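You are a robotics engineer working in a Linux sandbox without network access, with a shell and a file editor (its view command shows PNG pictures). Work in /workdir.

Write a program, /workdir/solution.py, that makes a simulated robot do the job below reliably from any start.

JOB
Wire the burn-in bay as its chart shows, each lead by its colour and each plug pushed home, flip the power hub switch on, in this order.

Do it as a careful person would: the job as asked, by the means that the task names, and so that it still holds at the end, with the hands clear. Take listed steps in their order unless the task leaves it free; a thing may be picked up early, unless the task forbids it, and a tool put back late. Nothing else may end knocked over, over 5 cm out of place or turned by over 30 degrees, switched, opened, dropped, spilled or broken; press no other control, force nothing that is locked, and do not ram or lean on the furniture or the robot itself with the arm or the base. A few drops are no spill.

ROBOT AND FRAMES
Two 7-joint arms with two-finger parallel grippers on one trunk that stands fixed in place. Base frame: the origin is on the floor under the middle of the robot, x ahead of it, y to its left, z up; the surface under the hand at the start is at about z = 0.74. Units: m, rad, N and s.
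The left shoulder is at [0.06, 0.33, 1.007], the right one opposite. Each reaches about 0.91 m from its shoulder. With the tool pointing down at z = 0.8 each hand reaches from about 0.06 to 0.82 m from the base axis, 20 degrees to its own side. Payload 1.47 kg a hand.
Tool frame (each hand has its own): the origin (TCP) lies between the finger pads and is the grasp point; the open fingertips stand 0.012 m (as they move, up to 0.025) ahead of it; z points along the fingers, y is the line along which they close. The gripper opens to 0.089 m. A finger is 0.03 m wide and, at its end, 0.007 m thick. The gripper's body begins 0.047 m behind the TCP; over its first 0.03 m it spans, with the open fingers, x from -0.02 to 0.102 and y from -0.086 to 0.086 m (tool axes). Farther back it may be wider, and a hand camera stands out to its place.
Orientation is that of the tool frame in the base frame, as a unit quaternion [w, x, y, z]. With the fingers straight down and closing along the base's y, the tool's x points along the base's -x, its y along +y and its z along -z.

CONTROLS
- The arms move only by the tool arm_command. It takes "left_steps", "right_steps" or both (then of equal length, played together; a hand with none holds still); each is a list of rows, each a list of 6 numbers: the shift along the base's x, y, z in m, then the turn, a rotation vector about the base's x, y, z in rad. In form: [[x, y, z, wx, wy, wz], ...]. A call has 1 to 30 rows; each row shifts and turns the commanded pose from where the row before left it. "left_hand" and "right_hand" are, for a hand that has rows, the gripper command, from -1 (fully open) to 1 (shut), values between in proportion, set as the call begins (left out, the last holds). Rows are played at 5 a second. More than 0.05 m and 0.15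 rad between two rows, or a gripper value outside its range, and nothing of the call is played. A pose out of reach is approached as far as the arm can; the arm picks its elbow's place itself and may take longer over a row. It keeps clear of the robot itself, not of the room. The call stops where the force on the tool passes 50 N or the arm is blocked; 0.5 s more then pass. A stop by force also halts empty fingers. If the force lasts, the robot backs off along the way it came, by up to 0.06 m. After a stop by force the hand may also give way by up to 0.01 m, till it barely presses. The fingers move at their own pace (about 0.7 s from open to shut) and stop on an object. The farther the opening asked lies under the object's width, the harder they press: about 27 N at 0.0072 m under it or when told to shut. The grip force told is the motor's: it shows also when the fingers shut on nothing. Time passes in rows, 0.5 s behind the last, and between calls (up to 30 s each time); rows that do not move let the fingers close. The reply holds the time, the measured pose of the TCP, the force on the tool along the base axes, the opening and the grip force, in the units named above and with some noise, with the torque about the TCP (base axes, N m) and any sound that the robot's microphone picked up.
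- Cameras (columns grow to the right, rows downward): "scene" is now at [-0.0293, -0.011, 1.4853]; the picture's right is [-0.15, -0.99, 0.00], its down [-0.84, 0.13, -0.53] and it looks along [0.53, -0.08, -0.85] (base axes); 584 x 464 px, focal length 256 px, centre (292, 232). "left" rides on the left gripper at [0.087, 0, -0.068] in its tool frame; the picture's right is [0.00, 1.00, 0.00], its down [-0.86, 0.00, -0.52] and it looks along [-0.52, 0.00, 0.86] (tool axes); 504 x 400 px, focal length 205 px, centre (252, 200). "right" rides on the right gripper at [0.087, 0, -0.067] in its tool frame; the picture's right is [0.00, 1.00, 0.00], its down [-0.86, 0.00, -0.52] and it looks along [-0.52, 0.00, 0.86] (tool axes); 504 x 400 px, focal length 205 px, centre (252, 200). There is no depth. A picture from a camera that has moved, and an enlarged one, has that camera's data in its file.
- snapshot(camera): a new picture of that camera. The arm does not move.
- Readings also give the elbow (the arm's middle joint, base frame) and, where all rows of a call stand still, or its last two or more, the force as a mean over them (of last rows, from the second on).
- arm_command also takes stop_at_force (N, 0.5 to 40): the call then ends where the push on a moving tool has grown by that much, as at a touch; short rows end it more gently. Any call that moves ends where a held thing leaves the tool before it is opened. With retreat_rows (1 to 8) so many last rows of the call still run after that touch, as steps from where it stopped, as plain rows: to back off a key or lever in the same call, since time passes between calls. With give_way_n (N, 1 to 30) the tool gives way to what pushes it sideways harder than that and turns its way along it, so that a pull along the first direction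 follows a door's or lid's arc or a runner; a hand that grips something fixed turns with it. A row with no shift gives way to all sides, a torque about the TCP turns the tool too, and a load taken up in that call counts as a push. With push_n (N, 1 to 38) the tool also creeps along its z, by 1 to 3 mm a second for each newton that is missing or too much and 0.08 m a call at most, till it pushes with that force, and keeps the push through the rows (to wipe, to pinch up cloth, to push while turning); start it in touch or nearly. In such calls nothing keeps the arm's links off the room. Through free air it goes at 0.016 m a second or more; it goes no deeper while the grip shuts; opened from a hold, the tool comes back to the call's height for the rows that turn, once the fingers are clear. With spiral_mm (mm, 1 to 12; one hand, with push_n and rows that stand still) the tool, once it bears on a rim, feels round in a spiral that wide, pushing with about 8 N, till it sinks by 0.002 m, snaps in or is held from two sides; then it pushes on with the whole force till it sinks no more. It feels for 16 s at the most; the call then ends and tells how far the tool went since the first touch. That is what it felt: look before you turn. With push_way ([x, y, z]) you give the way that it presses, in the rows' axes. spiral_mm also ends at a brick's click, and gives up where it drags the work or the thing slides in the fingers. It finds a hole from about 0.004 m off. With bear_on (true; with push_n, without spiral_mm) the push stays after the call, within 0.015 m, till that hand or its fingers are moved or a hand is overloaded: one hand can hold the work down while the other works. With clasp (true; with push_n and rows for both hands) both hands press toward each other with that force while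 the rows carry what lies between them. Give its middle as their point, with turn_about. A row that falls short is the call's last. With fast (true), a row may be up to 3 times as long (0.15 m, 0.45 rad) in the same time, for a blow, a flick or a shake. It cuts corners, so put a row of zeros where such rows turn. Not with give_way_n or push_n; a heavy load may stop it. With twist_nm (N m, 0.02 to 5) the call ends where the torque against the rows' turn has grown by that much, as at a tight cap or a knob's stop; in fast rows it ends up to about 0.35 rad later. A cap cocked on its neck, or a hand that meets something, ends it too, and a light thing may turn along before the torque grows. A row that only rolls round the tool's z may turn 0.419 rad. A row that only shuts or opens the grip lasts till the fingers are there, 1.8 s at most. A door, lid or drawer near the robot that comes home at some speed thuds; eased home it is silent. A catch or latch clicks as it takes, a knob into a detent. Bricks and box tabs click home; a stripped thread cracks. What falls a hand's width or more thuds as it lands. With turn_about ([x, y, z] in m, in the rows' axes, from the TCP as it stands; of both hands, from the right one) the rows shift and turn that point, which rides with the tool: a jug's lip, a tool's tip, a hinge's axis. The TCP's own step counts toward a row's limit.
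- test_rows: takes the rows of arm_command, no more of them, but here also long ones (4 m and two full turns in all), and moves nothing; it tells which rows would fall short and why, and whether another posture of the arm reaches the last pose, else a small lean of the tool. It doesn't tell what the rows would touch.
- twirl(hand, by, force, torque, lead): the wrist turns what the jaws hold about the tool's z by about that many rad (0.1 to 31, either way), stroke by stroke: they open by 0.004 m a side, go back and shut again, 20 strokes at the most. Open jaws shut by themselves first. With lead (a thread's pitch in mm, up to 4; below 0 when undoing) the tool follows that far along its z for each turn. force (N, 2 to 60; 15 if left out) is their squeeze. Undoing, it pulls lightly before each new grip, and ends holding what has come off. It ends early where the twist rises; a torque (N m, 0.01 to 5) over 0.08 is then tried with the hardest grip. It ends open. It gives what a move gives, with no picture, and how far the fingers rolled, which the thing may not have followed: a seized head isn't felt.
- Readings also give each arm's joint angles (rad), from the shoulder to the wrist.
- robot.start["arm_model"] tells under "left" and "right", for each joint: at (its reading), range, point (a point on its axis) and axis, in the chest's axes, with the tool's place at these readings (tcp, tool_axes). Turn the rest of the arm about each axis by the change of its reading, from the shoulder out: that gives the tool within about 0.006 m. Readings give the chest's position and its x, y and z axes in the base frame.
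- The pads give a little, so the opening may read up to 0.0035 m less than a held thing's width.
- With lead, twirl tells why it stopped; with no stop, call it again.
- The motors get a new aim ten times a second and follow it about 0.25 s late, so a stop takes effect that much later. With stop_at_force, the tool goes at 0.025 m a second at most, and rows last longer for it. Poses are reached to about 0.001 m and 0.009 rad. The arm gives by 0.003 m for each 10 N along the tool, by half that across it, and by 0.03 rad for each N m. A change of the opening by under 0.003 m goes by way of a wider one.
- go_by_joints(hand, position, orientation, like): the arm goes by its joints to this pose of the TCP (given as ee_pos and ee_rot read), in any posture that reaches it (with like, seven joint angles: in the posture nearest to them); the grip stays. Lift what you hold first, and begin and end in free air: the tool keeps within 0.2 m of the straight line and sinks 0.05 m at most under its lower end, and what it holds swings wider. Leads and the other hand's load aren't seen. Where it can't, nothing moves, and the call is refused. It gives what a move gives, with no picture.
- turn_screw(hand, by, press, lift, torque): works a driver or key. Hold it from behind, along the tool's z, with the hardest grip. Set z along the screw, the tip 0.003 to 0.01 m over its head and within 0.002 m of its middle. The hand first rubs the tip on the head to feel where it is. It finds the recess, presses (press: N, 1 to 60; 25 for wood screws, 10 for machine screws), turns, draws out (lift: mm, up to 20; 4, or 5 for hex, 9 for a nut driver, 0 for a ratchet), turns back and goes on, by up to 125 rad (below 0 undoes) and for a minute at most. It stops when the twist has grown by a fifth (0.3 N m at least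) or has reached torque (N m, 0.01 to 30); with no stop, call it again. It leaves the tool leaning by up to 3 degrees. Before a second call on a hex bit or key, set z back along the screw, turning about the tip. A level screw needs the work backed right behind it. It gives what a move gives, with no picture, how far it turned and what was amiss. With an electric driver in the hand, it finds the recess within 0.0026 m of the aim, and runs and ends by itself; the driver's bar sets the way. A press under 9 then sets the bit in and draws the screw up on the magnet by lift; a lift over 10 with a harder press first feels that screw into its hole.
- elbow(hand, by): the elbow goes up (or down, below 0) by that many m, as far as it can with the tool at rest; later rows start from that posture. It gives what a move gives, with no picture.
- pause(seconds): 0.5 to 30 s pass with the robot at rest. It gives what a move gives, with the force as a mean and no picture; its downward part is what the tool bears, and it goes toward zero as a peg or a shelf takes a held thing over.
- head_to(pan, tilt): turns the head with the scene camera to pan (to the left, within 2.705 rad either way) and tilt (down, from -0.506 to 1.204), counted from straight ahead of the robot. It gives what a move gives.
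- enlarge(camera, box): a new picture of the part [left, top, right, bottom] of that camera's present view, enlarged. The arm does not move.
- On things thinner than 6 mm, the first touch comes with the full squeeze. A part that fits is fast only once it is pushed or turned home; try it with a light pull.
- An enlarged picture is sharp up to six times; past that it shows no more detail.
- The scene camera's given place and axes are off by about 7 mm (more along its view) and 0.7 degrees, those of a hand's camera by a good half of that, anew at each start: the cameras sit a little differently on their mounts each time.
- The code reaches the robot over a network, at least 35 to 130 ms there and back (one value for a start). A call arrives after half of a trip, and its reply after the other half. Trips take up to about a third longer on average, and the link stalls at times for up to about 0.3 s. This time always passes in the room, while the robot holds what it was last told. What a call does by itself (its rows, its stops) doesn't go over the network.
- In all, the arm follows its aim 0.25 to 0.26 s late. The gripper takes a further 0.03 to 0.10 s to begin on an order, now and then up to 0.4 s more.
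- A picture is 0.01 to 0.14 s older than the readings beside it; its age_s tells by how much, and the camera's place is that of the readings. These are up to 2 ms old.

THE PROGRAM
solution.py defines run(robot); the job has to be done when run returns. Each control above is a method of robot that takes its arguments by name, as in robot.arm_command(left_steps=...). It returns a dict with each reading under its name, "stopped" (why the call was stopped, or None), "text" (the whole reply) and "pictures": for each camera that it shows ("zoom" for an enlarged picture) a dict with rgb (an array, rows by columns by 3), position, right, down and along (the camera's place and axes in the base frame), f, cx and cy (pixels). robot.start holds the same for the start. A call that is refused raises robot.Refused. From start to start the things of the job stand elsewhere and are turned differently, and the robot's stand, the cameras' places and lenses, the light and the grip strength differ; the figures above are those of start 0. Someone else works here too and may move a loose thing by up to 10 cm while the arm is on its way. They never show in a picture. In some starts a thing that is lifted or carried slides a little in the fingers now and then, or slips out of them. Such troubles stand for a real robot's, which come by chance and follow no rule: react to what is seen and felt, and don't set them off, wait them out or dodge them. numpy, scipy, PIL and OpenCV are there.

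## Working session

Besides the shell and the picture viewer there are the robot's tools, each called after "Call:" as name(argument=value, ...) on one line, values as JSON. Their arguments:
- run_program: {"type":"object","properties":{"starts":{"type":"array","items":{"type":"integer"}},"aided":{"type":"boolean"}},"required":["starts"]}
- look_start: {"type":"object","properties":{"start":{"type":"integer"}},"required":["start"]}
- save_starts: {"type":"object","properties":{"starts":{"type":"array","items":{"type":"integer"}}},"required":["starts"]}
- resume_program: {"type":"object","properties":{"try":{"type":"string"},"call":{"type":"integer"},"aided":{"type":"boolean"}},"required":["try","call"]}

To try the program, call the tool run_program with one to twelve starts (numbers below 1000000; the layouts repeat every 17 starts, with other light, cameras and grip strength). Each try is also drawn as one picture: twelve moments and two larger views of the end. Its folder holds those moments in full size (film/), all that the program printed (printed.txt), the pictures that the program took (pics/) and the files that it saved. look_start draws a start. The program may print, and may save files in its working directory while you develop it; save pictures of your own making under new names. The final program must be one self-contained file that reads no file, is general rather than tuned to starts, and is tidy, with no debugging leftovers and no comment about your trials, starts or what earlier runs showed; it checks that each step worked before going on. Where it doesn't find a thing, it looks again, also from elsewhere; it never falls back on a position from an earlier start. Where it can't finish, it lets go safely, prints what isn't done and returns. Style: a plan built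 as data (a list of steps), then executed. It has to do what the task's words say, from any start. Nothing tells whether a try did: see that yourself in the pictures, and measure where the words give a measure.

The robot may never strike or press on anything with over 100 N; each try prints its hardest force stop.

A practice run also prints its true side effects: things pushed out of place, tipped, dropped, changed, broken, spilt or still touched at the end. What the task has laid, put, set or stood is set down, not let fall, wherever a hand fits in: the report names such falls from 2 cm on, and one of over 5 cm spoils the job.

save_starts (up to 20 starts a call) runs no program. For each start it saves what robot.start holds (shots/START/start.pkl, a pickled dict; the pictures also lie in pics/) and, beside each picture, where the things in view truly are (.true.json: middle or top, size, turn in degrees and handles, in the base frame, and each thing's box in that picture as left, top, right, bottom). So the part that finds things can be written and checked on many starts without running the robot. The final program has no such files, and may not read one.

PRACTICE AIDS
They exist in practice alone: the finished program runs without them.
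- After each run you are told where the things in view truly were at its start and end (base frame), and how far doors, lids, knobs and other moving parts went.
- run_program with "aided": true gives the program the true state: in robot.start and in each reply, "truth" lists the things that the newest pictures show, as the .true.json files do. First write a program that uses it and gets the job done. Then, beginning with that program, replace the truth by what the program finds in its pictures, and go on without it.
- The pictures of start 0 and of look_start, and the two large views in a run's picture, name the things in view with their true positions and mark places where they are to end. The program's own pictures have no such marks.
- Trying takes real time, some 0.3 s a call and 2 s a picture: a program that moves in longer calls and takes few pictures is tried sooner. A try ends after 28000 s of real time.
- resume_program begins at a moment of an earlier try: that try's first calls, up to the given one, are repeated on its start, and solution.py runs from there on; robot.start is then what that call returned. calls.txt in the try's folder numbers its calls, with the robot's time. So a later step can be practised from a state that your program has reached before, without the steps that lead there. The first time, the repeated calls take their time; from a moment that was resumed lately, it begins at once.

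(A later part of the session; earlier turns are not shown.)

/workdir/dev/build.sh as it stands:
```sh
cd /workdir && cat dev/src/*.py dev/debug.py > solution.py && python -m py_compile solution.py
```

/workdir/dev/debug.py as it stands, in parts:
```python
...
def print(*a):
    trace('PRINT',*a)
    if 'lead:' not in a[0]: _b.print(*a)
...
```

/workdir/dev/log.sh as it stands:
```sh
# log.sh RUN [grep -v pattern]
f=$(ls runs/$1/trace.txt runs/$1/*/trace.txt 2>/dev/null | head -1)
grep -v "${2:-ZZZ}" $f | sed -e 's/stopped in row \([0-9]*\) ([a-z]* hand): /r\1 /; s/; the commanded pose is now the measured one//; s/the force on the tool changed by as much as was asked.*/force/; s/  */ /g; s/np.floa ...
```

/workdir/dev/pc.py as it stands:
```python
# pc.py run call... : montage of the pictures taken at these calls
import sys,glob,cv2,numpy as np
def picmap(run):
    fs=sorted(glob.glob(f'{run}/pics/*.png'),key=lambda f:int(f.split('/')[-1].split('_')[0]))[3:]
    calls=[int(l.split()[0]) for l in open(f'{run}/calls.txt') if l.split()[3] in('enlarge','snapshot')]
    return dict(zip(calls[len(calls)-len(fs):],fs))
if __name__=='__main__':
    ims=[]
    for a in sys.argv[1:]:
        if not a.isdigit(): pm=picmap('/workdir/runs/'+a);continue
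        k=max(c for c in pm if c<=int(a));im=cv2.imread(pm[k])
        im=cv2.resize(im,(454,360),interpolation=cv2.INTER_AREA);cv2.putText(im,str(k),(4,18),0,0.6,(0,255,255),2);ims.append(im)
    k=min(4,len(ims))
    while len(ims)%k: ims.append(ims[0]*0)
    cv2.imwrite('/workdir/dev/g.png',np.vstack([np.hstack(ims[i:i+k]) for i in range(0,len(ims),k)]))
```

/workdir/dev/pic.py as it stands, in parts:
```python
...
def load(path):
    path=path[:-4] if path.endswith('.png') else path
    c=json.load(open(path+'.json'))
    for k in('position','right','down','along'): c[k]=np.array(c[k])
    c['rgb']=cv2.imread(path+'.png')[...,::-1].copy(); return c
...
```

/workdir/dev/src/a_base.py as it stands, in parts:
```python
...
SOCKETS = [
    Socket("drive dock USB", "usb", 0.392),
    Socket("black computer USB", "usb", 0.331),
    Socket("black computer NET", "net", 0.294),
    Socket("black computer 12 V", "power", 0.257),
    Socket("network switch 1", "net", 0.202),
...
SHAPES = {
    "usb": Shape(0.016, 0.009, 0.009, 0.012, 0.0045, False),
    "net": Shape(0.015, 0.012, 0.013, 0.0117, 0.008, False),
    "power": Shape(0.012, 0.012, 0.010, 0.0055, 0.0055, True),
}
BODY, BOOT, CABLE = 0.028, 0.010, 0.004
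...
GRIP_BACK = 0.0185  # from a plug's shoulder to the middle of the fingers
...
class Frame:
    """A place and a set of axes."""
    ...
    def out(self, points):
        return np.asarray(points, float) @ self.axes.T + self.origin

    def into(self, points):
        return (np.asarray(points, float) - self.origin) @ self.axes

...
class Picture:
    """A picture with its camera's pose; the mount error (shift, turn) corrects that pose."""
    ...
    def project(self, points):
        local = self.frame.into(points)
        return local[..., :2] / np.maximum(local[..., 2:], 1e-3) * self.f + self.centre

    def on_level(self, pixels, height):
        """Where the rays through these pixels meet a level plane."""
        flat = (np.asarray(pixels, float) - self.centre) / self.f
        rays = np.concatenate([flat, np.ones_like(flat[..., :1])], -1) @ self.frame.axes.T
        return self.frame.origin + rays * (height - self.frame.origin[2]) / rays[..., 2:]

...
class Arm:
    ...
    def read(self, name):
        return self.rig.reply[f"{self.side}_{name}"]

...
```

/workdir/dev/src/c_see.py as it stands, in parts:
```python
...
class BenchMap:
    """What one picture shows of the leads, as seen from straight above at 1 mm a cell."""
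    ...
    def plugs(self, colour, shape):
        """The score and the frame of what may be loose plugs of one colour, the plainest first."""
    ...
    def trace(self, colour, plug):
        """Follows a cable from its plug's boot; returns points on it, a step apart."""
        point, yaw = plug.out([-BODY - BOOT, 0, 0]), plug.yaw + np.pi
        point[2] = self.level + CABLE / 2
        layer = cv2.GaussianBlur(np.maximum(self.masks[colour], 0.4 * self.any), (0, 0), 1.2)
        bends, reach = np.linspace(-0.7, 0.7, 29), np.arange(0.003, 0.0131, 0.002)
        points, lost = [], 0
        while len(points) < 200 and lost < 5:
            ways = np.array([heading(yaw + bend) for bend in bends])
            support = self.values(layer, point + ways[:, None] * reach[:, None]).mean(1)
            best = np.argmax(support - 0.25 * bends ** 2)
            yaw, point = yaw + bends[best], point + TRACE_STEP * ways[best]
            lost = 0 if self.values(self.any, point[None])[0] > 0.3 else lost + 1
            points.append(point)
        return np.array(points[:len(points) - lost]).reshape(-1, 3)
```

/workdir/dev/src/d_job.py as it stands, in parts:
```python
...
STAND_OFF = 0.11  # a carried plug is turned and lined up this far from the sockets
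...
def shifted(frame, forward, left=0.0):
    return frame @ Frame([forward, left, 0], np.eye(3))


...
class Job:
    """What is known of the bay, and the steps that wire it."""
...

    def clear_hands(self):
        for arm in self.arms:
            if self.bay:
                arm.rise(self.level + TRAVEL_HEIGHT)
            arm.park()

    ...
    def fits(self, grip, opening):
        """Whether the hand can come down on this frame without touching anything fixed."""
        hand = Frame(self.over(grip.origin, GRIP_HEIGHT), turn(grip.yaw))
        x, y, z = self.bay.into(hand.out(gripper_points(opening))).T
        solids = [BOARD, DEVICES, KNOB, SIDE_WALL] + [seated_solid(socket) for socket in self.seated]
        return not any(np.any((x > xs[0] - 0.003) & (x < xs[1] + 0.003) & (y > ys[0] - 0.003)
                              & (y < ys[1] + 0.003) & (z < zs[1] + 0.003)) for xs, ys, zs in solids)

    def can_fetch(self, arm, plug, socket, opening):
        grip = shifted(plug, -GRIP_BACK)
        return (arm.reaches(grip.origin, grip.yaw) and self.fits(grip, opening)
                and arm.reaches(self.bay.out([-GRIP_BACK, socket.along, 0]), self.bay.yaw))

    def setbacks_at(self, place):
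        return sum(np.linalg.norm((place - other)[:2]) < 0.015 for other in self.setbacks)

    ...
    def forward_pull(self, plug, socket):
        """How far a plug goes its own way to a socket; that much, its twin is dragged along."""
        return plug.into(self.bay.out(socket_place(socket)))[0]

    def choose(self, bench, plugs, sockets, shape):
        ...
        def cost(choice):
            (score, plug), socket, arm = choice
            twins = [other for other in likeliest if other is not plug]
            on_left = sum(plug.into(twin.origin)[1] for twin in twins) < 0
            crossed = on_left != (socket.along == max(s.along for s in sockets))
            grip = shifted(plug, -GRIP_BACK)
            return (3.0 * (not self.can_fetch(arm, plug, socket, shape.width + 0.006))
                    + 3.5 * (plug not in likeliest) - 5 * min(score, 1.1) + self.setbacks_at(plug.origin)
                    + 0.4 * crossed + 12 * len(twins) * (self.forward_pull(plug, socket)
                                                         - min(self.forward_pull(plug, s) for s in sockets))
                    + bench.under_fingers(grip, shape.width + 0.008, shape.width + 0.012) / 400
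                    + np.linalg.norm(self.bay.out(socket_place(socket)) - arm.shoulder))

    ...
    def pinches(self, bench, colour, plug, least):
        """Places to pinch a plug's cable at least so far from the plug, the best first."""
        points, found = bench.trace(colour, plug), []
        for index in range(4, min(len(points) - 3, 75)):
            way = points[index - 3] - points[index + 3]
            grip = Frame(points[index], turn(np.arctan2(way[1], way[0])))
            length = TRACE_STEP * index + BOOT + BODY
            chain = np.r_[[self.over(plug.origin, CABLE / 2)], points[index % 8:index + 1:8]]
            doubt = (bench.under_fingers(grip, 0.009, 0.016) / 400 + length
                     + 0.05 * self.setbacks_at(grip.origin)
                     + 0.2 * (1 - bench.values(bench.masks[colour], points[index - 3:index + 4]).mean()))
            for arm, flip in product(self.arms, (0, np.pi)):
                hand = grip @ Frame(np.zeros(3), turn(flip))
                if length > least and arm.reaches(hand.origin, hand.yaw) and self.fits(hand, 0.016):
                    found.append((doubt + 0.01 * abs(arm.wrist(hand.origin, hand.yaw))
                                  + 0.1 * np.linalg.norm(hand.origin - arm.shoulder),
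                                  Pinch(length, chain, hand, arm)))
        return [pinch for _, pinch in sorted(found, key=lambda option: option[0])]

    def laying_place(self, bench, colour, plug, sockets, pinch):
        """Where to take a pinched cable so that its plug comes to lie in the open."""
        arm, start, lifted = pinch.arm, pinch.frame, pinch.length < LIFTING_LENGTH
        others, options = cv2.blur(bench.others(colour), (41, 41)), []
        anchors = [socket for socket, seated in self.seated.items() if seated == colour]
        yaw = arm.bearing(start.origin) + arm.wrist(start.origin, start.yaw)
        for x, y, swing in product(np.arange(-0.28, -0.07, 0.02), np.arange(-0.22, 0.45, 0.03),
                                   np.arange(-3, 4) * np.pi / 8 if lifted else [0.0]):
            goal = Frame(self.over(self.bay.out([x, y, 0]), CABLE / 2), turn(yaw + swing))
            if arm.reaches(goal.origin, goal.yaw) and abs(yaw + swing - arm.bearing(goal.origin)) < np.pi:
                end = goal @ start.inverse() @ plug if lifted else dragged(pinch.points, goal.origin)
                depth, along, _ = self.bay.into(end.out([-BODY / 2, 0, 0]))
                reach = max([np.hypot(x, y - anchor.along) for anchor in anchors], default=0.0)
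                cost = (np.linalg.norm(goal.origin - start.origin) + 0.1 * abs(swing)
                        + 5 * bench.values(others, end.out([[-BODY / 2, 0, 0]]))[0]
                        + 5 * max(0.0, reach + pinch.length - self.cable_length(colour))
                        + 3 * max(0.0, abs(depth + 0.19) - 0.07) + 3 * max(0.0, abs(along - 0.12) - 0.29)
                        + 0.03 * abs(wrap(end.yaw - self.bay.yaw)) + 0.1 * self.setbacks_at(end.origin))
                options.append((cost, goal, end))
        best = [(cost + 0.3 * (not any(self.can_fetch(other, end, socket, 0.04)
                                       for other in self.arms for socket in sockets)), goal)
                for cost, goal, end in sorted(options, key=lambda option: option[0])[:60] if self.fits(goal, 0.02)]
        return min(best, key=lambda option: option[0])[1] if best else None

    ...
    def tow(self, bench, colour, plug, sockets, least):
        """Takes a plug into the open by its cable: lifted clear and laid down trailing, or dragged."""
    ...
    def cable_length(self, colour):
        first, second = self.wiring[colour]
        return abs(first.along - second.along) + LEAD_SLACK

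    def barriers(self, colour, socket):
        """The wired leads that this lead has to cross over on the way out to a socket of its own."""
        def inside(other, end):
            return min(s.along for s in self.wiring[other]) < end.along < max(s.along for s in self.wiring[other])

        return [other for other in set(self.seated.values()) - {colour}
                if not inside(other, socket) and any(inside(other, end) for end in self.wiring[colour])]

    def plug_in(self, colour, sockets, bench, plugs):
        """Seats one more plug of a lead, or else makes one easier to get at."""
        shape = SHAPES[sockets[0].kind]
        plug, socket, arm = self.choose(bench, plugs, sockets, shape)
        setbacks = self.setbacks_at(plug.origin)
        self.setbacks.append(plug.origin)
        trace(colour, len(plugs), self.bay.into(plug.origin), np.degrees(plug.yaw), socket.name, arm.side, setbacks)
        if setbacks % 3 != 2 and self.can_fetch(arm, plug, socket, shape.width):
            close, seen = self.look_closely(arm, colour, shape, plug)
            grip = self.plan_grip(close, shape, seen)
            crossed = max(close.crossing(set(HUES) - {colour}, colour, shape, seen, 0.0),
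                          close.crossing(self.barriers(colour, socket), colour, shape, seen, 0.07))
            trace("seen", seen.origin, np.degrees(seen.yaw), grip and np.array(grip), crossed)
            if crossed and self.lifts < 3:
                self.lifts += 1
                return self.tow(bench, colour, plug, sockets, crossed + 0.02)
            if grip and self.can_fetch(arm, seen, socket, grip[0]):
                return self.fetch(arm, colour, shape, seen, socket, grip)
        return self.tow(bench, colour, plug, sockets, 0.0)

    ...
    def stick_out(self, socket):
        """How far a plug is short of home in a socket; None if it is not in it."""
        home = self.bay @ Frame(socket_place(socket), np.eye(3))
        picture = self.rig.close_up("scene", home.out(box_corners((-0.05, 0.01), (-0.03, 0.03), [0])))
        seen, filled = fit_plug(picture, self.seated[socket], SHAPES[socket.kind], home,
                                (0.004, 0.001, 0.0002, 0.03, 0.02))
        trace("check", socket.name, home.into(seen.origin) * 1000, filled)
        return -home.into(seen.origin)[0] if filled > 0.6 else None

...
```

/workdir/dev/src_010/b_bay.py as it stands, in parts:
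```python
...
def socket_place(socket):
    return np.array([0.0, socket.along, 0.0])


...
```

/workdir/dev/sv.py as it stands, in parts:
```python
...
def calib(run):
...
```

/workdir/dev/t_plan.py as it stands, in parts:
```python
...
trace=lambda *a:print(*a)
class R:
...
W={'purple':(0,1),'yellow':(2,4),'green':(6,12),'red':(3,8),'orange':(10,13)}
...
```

View /workdir/dev/g.png

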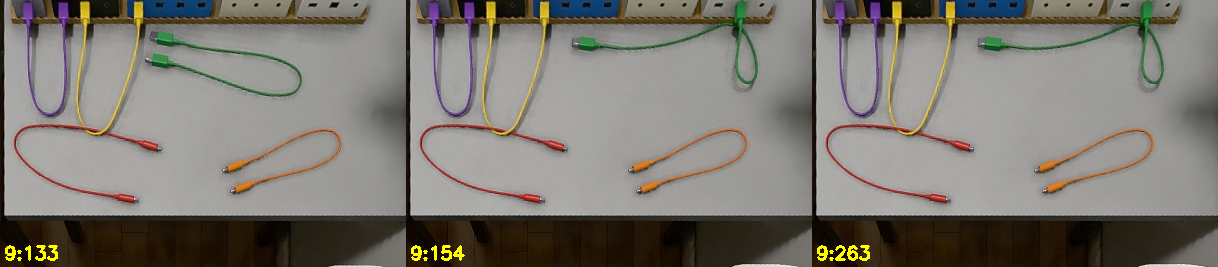

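```bash
cd /workdir && python dev/lay.py
```

```text
(no output)
```

View /workdir/dev/g.png

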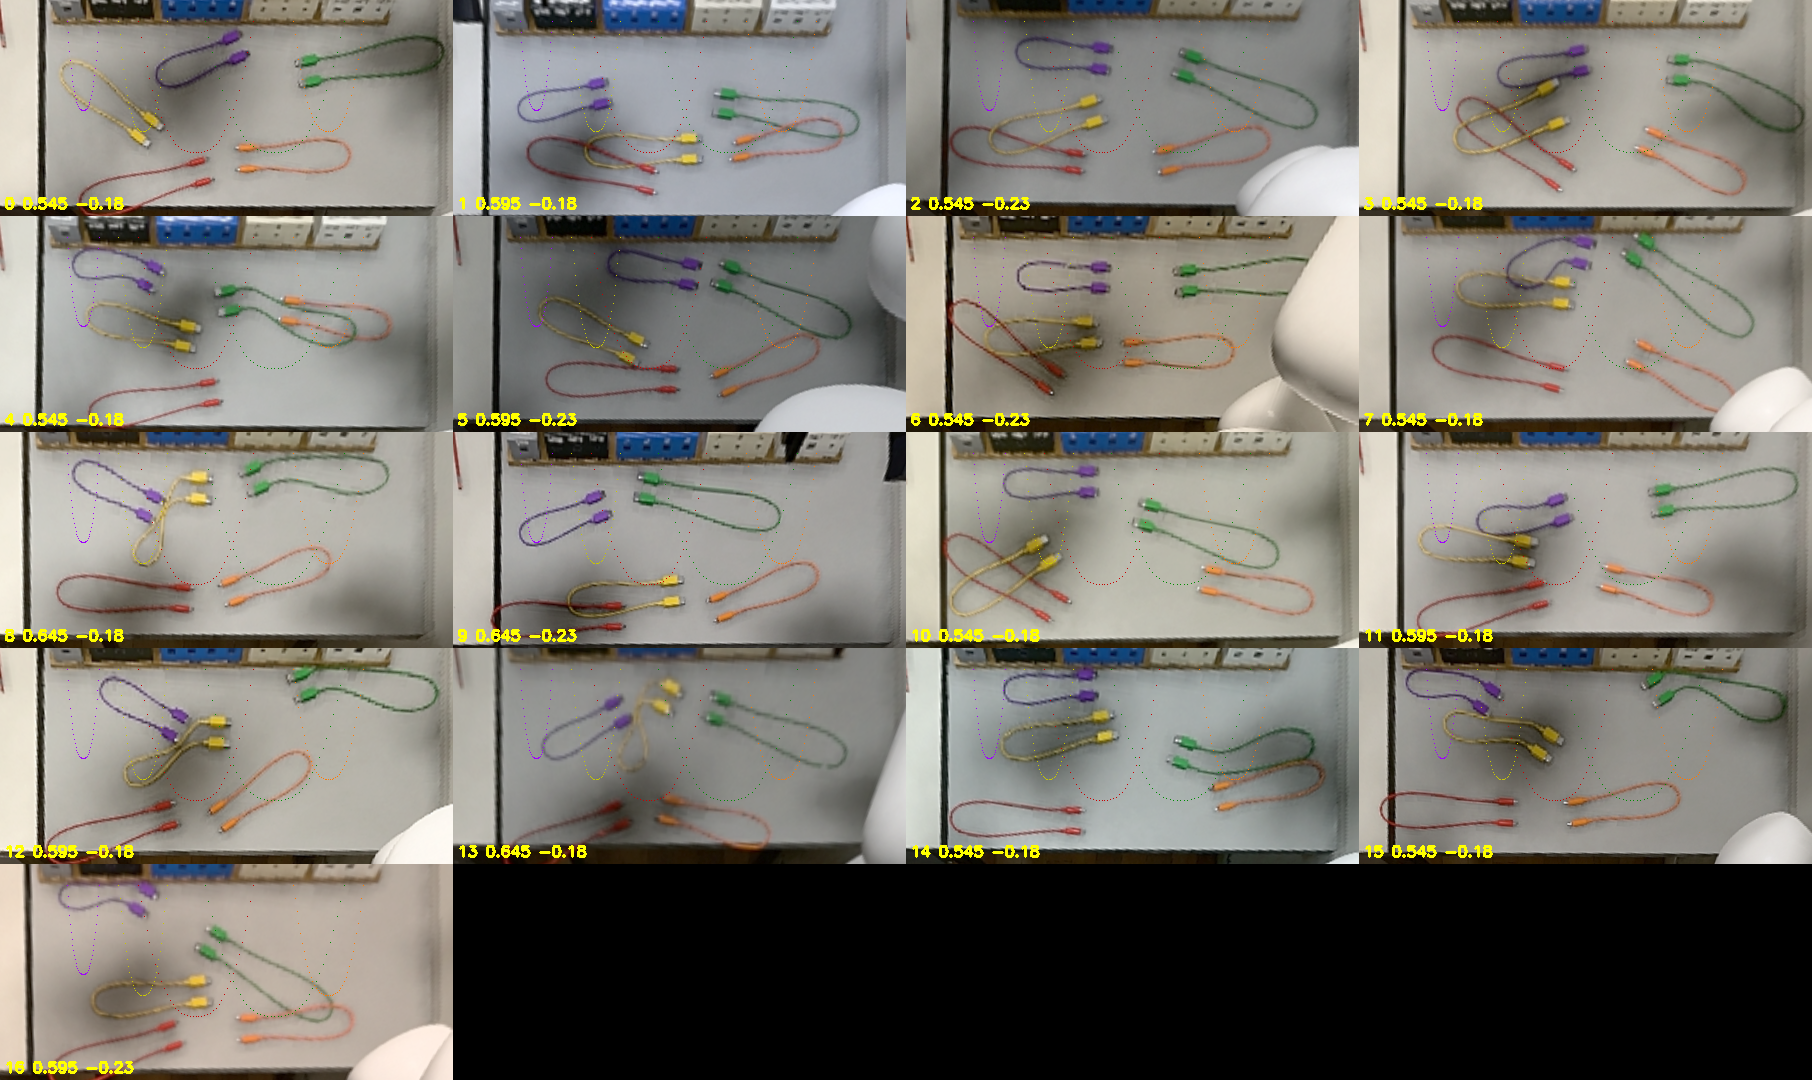

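```bash
cd /workdir && for s in 14 4 7; do echo == $s; sh dev/log.sh 010_start$s "touch\| check \| true \| hold \|grasped\|calib\|pushed.*True\|seen\|knob\|click\|level\|bay \| at \|ends\|ELBOW" | head -24; done
```

```text
== 14
48 stop 3 r17 force
52 purple 3 [-0.052 0.165 -0.034] -85.1 drive dock USB left 0
73 purple 5 [-0.08 0.312 -0.034] -85.1 black computer USB left 0
94 yellow 3 [-0.088 0.138 -0.032] -75.1 black computer NET left 0
115 yellow 2 [-0.136 0.164 -0.032] -60.1 network switch 1 left 0
136 green 2 [-0.138 -0.002 -0.032] 69.8 white computer NET right 0
158 green 3 [-0.174 -0.022 -0.032] 79.8 network switch 3 right 0
179 red 2 [-0.271 0.188 -0.032] -75.1 black computer 12 V left 0
200 red 1 [-0.322 0.176 -0.032] -110.1 power hub A left 0
221 orange 3 [-0.207 -0.045 -0.032] 99.8 white computer 12 V right 0
221 lay 0.194 [-0.178 -0.24 -0.036] 75.5 right [-0.16 -0.22 -0.036] 75.5245
229 pinch 0.0035 [0.368 -0.421 0.766] 60.259 -0.002
243 orange 3 [-0.232 -0.062 -0.032] 144.8 white computer 12 V right 0
259 TEXT the right forearm leant on something, up to 52 N
260 STOPPED arm_command r5 the arm was blocked (forearm on something outside)
260 TEXT the right forearm leant on something, up to 56 N
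260 pushed [-5.135 0.5 0.72 ] False
261 TEXT the right forearm leant on something, up to 32 N
262 TEXT the right forearm leant on something, up to 14 N
263 TEXT the right forearm leant on something, up to 55 N
264 STOPPED arm_command r5 the arm was blocked (forearm on something outside)
264 TEXT the right forearm leant on something, up to 58 N
264 pushed [-5.206 0.502 1.504] False
265 TEXT the right forearm leant on something, up to 44 N
== 4
45 stop 3 r19 force
49 purple 3 [-0.078 0.234 -0.033] -114.941 drive dock USB left 0
70 purple 3 [-0.085 0.313 -0.033] -59.941 black computer USB left 0
78 stop 4 r1 force
83 purple 3 [-0.083 0.296 -0.033] -99.941 black computer USB left 0
104 yellow 2 [-0.154 0.151 -0.032] -99.941 black computer NET left 0
125 yellow 2 [-0.187 0.165 -0.032] -79.941 network switch 1 left 0
146 green 2 [-0.084 0.099 -0.032] 100.059 white computer NET right 0
168 green 2 [-0.15 0.011 -0.032] 70.059 network switch 3 right 0
189 red 2 [-0.26 0.11 -0.032] -79.941 black computer 12 V left 0
210 red 1 [-0.304 0.101 -0.032] -99.941 power hub A right 0
232 orange 4 [-0.099 -0.024 -0.032] 80.059 white computer 12 V right 0
232 lay 0.214 [-0.147 -0.227 -0.036] 3.6 right [-0.14 -0.22 -0.036] 48.6452
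240 pinch 0.0025 [0.398 -0.408 0.767] 61.581 -0.001
249 stop 4 r3 force
254 orange 5 [-0.11 -0.149 -0.032] -14.941 power hub C right 0
277 orange 7 [-0.161 -0.279 -0.032] -59.941 white computer 12 V right 0
277 lay 0.062 [-0.192 -0.221 -0.036] 113.8 right [-0.2 -0.13 -0.036] 113.8528
285 pinch 0.0028 [0.353 -0.401 0.767] 64.6449 0.0005
299 orange 5 [-0.173 -0.189 -0.032] -64.941 white computer 12 V right 0
== 7
45 stop 3 r18 force
49 purple 4 [-0.059 0.083 -0.034] -100.0 drive dock USB left 0
70 purple 4 [-0.087 0.256 -0.034] -120.0 black computer USB left 0
91 yellow 2 [-0.171 0.231 -0.032] -105.0 black computer NET left 0
112 yellow 3 [-0.196 0.228 -0.032] -90.0 network switch 1 left 0
133 green 2 [-0.01 -0.016 -0.032] 54.9 white computer NET right 0
133 lay 0.074 [-0.056 -0.079 -0.036] 55.8 right [-0.1 -0.07 -0.036] 123.3674
141 pinch 0.0031 [0.489 -0.26 0.767] 62.0573 -0.001
155 green 3 [-0.139 -0.003 -0.032] 119.9 white computer NET right 0
177 green 1 [-0.07 -0.059 -0.032] 69.9 network switch 3 right 0
199 red 2 [-0.255 0.128 -0.032] -105.0 black computer 12 V left 0
220 red 1 [-0.288 0.145 -0.032] -95.0 power hub A right 0
242 orange 3 [-0.203 -0.009 -0.032] 64.9 white computer 12 V right 0
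242 lay 0.182 [-0.285 -0.176 -0.036] 45.3 right [-0.28 -0.19 -0.036] 67.8454
247 TEXT the right forearm leant on something, up to 50 N
247 PRINT orange lead: the fingers came down on something
248 stop 4.0 r2 the arm was blocked (forearm on something outside); the com
248 TEXT the right forearm leant on something, up to 46 N
249 TEXT the right forearm leant on something, up to 42 N
250 TEXT the right forearm leant on something, up to 31 N
251 stop 4.0 r2 the arm was blocked (forearm on something outside); the com
251 TEXT the right forearm leant on something, up to 51 N
252 stop 5.0 r1 the arm was blocked; the commanded pose is now the measured
252 TEXT the right forearm leant on something, up to 48 N
```

```bash
cd /workdir && cat > dev/t_tmp.py <<'E'
import sys;sys.argv=['x']
src=open('/workdir/dev/t_plan.py').read().split('ims=[]')[0];exec(src)
run,c,col='010_start9',154,'green';job=Job(R());job.bay,err=calib(run);pm=picmap('/workdir/runs/'+run)
job.wiring={k:[SOCKETS[i] for i in v] for k,v in W.items()}
job.seated={s:k for k in W if k[0] in 'py' for s in job.wiring[k]};job.seated[job.wiring[col][1]]=col
k=max(q for q in pm if q<=int(c));b=BenchMap(Picture(load(pm[k][:-4]),'scene',err['scene']),job.bay,job.seated)
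p=b.plugs(col,SHAPES['net'])[0][1]
t=b.trace(col,p);print(job.bay.into(t)[::4,:2])
for a in job.arms: print(a.side,[round(float(np.linalg.norm((q-a.shoulder)[:2])),3) for q in t[::8]])
E
python dev/t_tmp.py
```

```text
[[-0.0425  0.0964]
 [-0.0445  0.0805]
 [-0.0462  0.0646]
 [-0.0464  0.0486]
 [-0.046   0.0326]
 [-0.0444  0.0167]
 [-0.0424  0.0009]
 [-0.0396 -0.0149]
 [-0.036  -0.0305]
 [-0.0319 -0.0459]
 [-0.0272 -0.0612]
 [-0.0217 -0.0762]
 [-0.0152 -0.0909]
 [-0.0092 -0.1057]
 [-0.0048 -0.1211]]
left [0.713, 0.731, 0.754, 0.779, 0.806, 0.835, 0.865, 0.894]
right [0.577, 0.563, 0.555, 0.552, 0.553, 0.559, 0.57, 0.581]
```

```bash
cd /workdir && python - <<'E'
import re
p='dev/src/d_job.py';s=open(p).read()
s=s.replace('''        points, found = bench.trace(colour, plug), []
        for index in range(4, min(len(points) - 3, 75)):
''','''        from_anchor = [bench.trace(colour, self.home(socket))[:20:-1] for socket in self.anchors(colour)]
        points, found = np.concatenate([bench.trace(colour, plug)] + from_anchor), []
        for index in range(4, min(len(points) - 3, 95)):
''')
s=s.replace('''        anchors = [socket for socket, seated in self.seated.items() if seated == colour]
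''','')
s=s.replace("for anchor in anchors], default","for anchor in self.anchors(colour)], default")
s=s.replace("3 * max(0.0, abs(depth + 0.19) - 0.07)","3 * max(0.0, abs(depth + 0.18) - 0.08)")
s=s.replace('''    def barriers(self, colour, socket):''','''    def anchors(self, colour):
        return [socket for socket, seated in self.seated.items() if seated == colour]

    def stranded(self, colour, twin, socket):
        """Whether a plug would stay too near the devices once the other end is in this socket."""
        span = np.linalg.norm(shifted(self.home(socket), -STAND_OFF).origin - twin.origin)
        return span < 0.75 * self.cable_length(colour) and not self.fits(shifted(twin, -GRIP_BACK), 0.022)

    def barriers(self, colour, socket):''')
s=s.replace('''        if setbacks % 3 != 2 and self.can_fetch(arm, plug, socket, shape.width):
''','''        for _, twin in plugs[:len(sockets)]:
            if twin is not plug and len(sockets) > 1 and self.lifts < 2 and self.stranded(colour, twin, socket):
                self.lifts += 1
                return self.tow(bench, colour, twin, sockets, 0.0)
        self.setbacks.append(plug.origin)
        if setbacks % 3 != 2 and self.can_fetch(arm, plug, socket, shape.width):
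''')
s=s.replace('''        setbacks = self.setbacks_at(plug.origin)
        self.setbacks.append(plug.origin)
''','''        setbacks = self.setbacks_at(plug.origin)
''')
s=s.replace("if crossed and self.lifts < 3:","if crossed and self.lifts < 4:")
s=s.replace('''    def clear_hands(self):''','''    def home(self, socket):
        """The frame of a plug that is home in a socket."""
        return self.bay @ Frame(socket_place(socket), np.eye(3))

    def clear_hands(self):''')
s=s.replace("        home = self.bay @ Frame(socket_place(socket), np.eye(3))\n","        home = self.home(socket)\n")
s=s.replace("return plug.into(self.bay.out(socket_place(socket)))[0]","return plug.into(self.home(socket).origin)[0]")
s=s.replace("np.linalg.norm(self.bay.out(socket_place(socket)) - arm.shoulder)","np.linalg.norm(self.home(socket).origin - arm.shoulder)")
open(p,'w').write(s)
p='dev/src/c_see.py';s=open(p).read()
s=s.replace('''        point, yaw = plug.out([-BODY - BOOT, 0, 0]), plug.yaw + np.pi
        point[2] = self.level + CABLE / 2
''','''        boot, yaw = self.picture.project(plug.out([-BODY - BOOT, 0, 0])), plug.yaw + np.pi
        point = self.picture.on_level(boot, self.frame.origin[2]) - [0, 0, 0.005 - CABLE / 2]
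''')
open(p,'w').write(s)
E
python dev/t_plan.py 010_start9,154,green,py1,0 010_start9,133,green,py,0 010_start9,263,red,py1,0.09 010_start9,49,purple,,0 && sh dev/build.sh
```

```text
010_start9,154,green,py1,0 [-0.0356  0.1378 -0.032 ] network switch 3 right barriers [] 0.0
0.31000000000000005 right 0.4391357898712158
010_start9,133,green,py,0 [-0.0644  0.1765 -0.032 ] white computer NET right barriers [] 0.0
0.054000000000000006 right 0.4150540828704834
010_start9,263,red,py1,0.09 [-0.3184  0.2102 -0.032 ] black computer 12 V left barriers [] 0.0
0.09000000000000001 left 0.5832009315490723
010_start9,49,purple,,0 [-0.0602  0.2518 -0.0335] drive dock USB left barriers [] 0.0
0.054000000000000006 left 0.37871742248535156
```

View /workdir/dev/g.png

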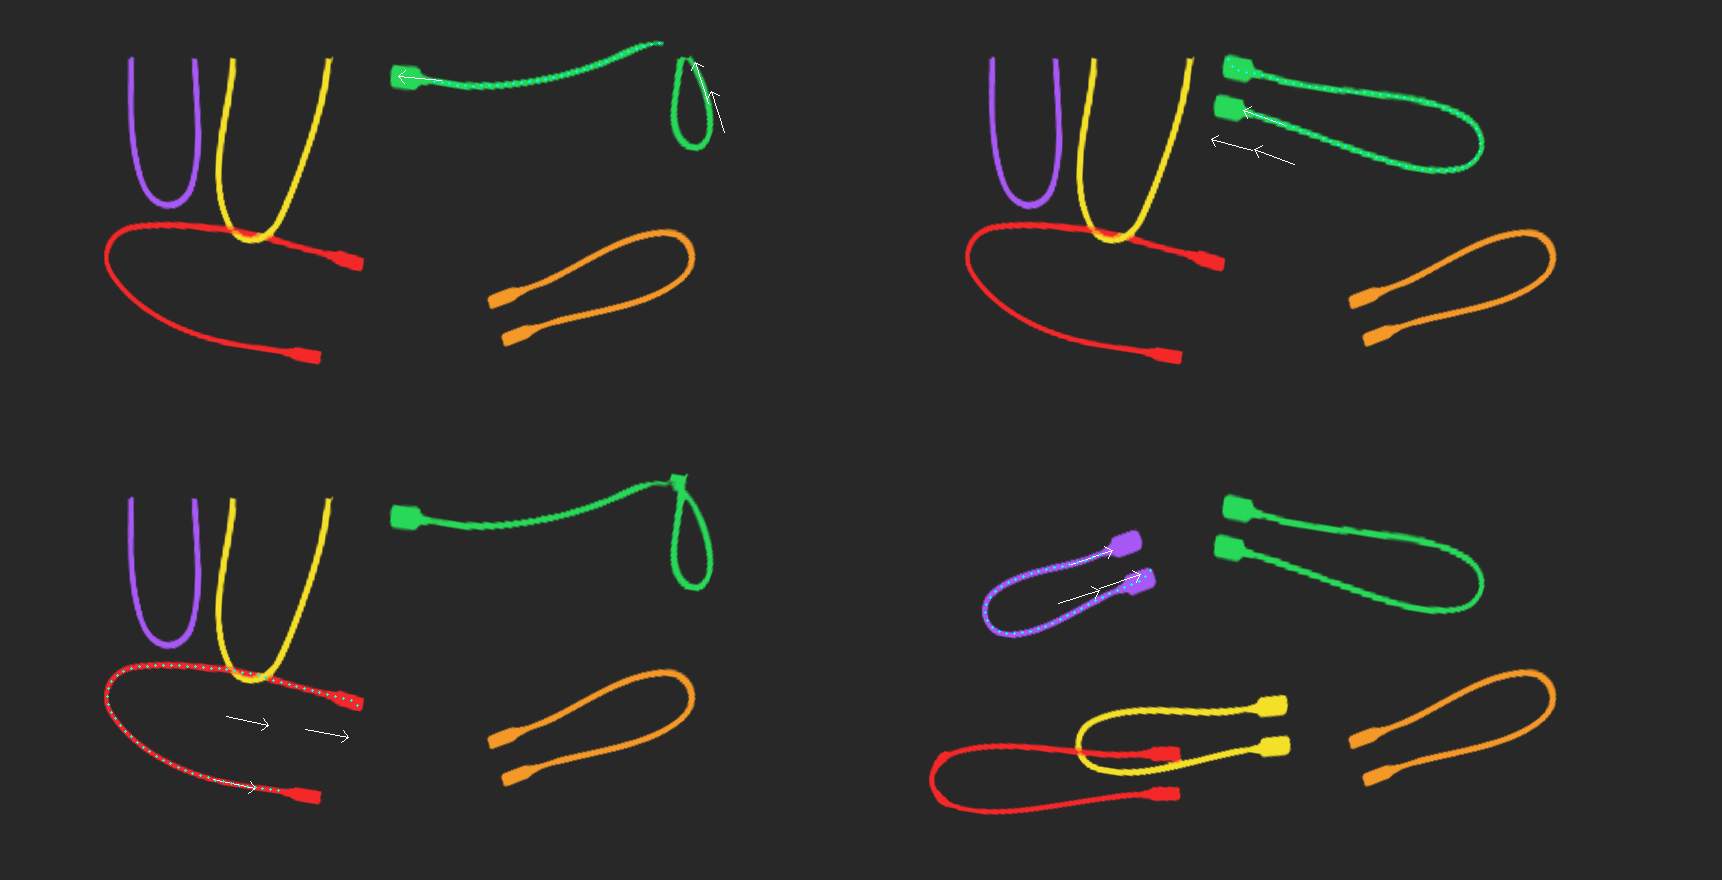

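```bash
cd /workdir && python - <<'E'
p='dev/src/d_job.py';s=open(p).read()
s=s.replace("for x, y, swing in product(np.arange(-0.28, -0.07, 0.02), np.arange(-0.22, 0.45, 0.03),","for x, y, swing in product(np.arange(-0.28, -0.07 if lifted else -0.15, 0.02), np.arange(-0.22, 0.45, 0.03),")
open(p,'w').write(s)
E
sh dev/build.sh
```

```text
(no output)
```

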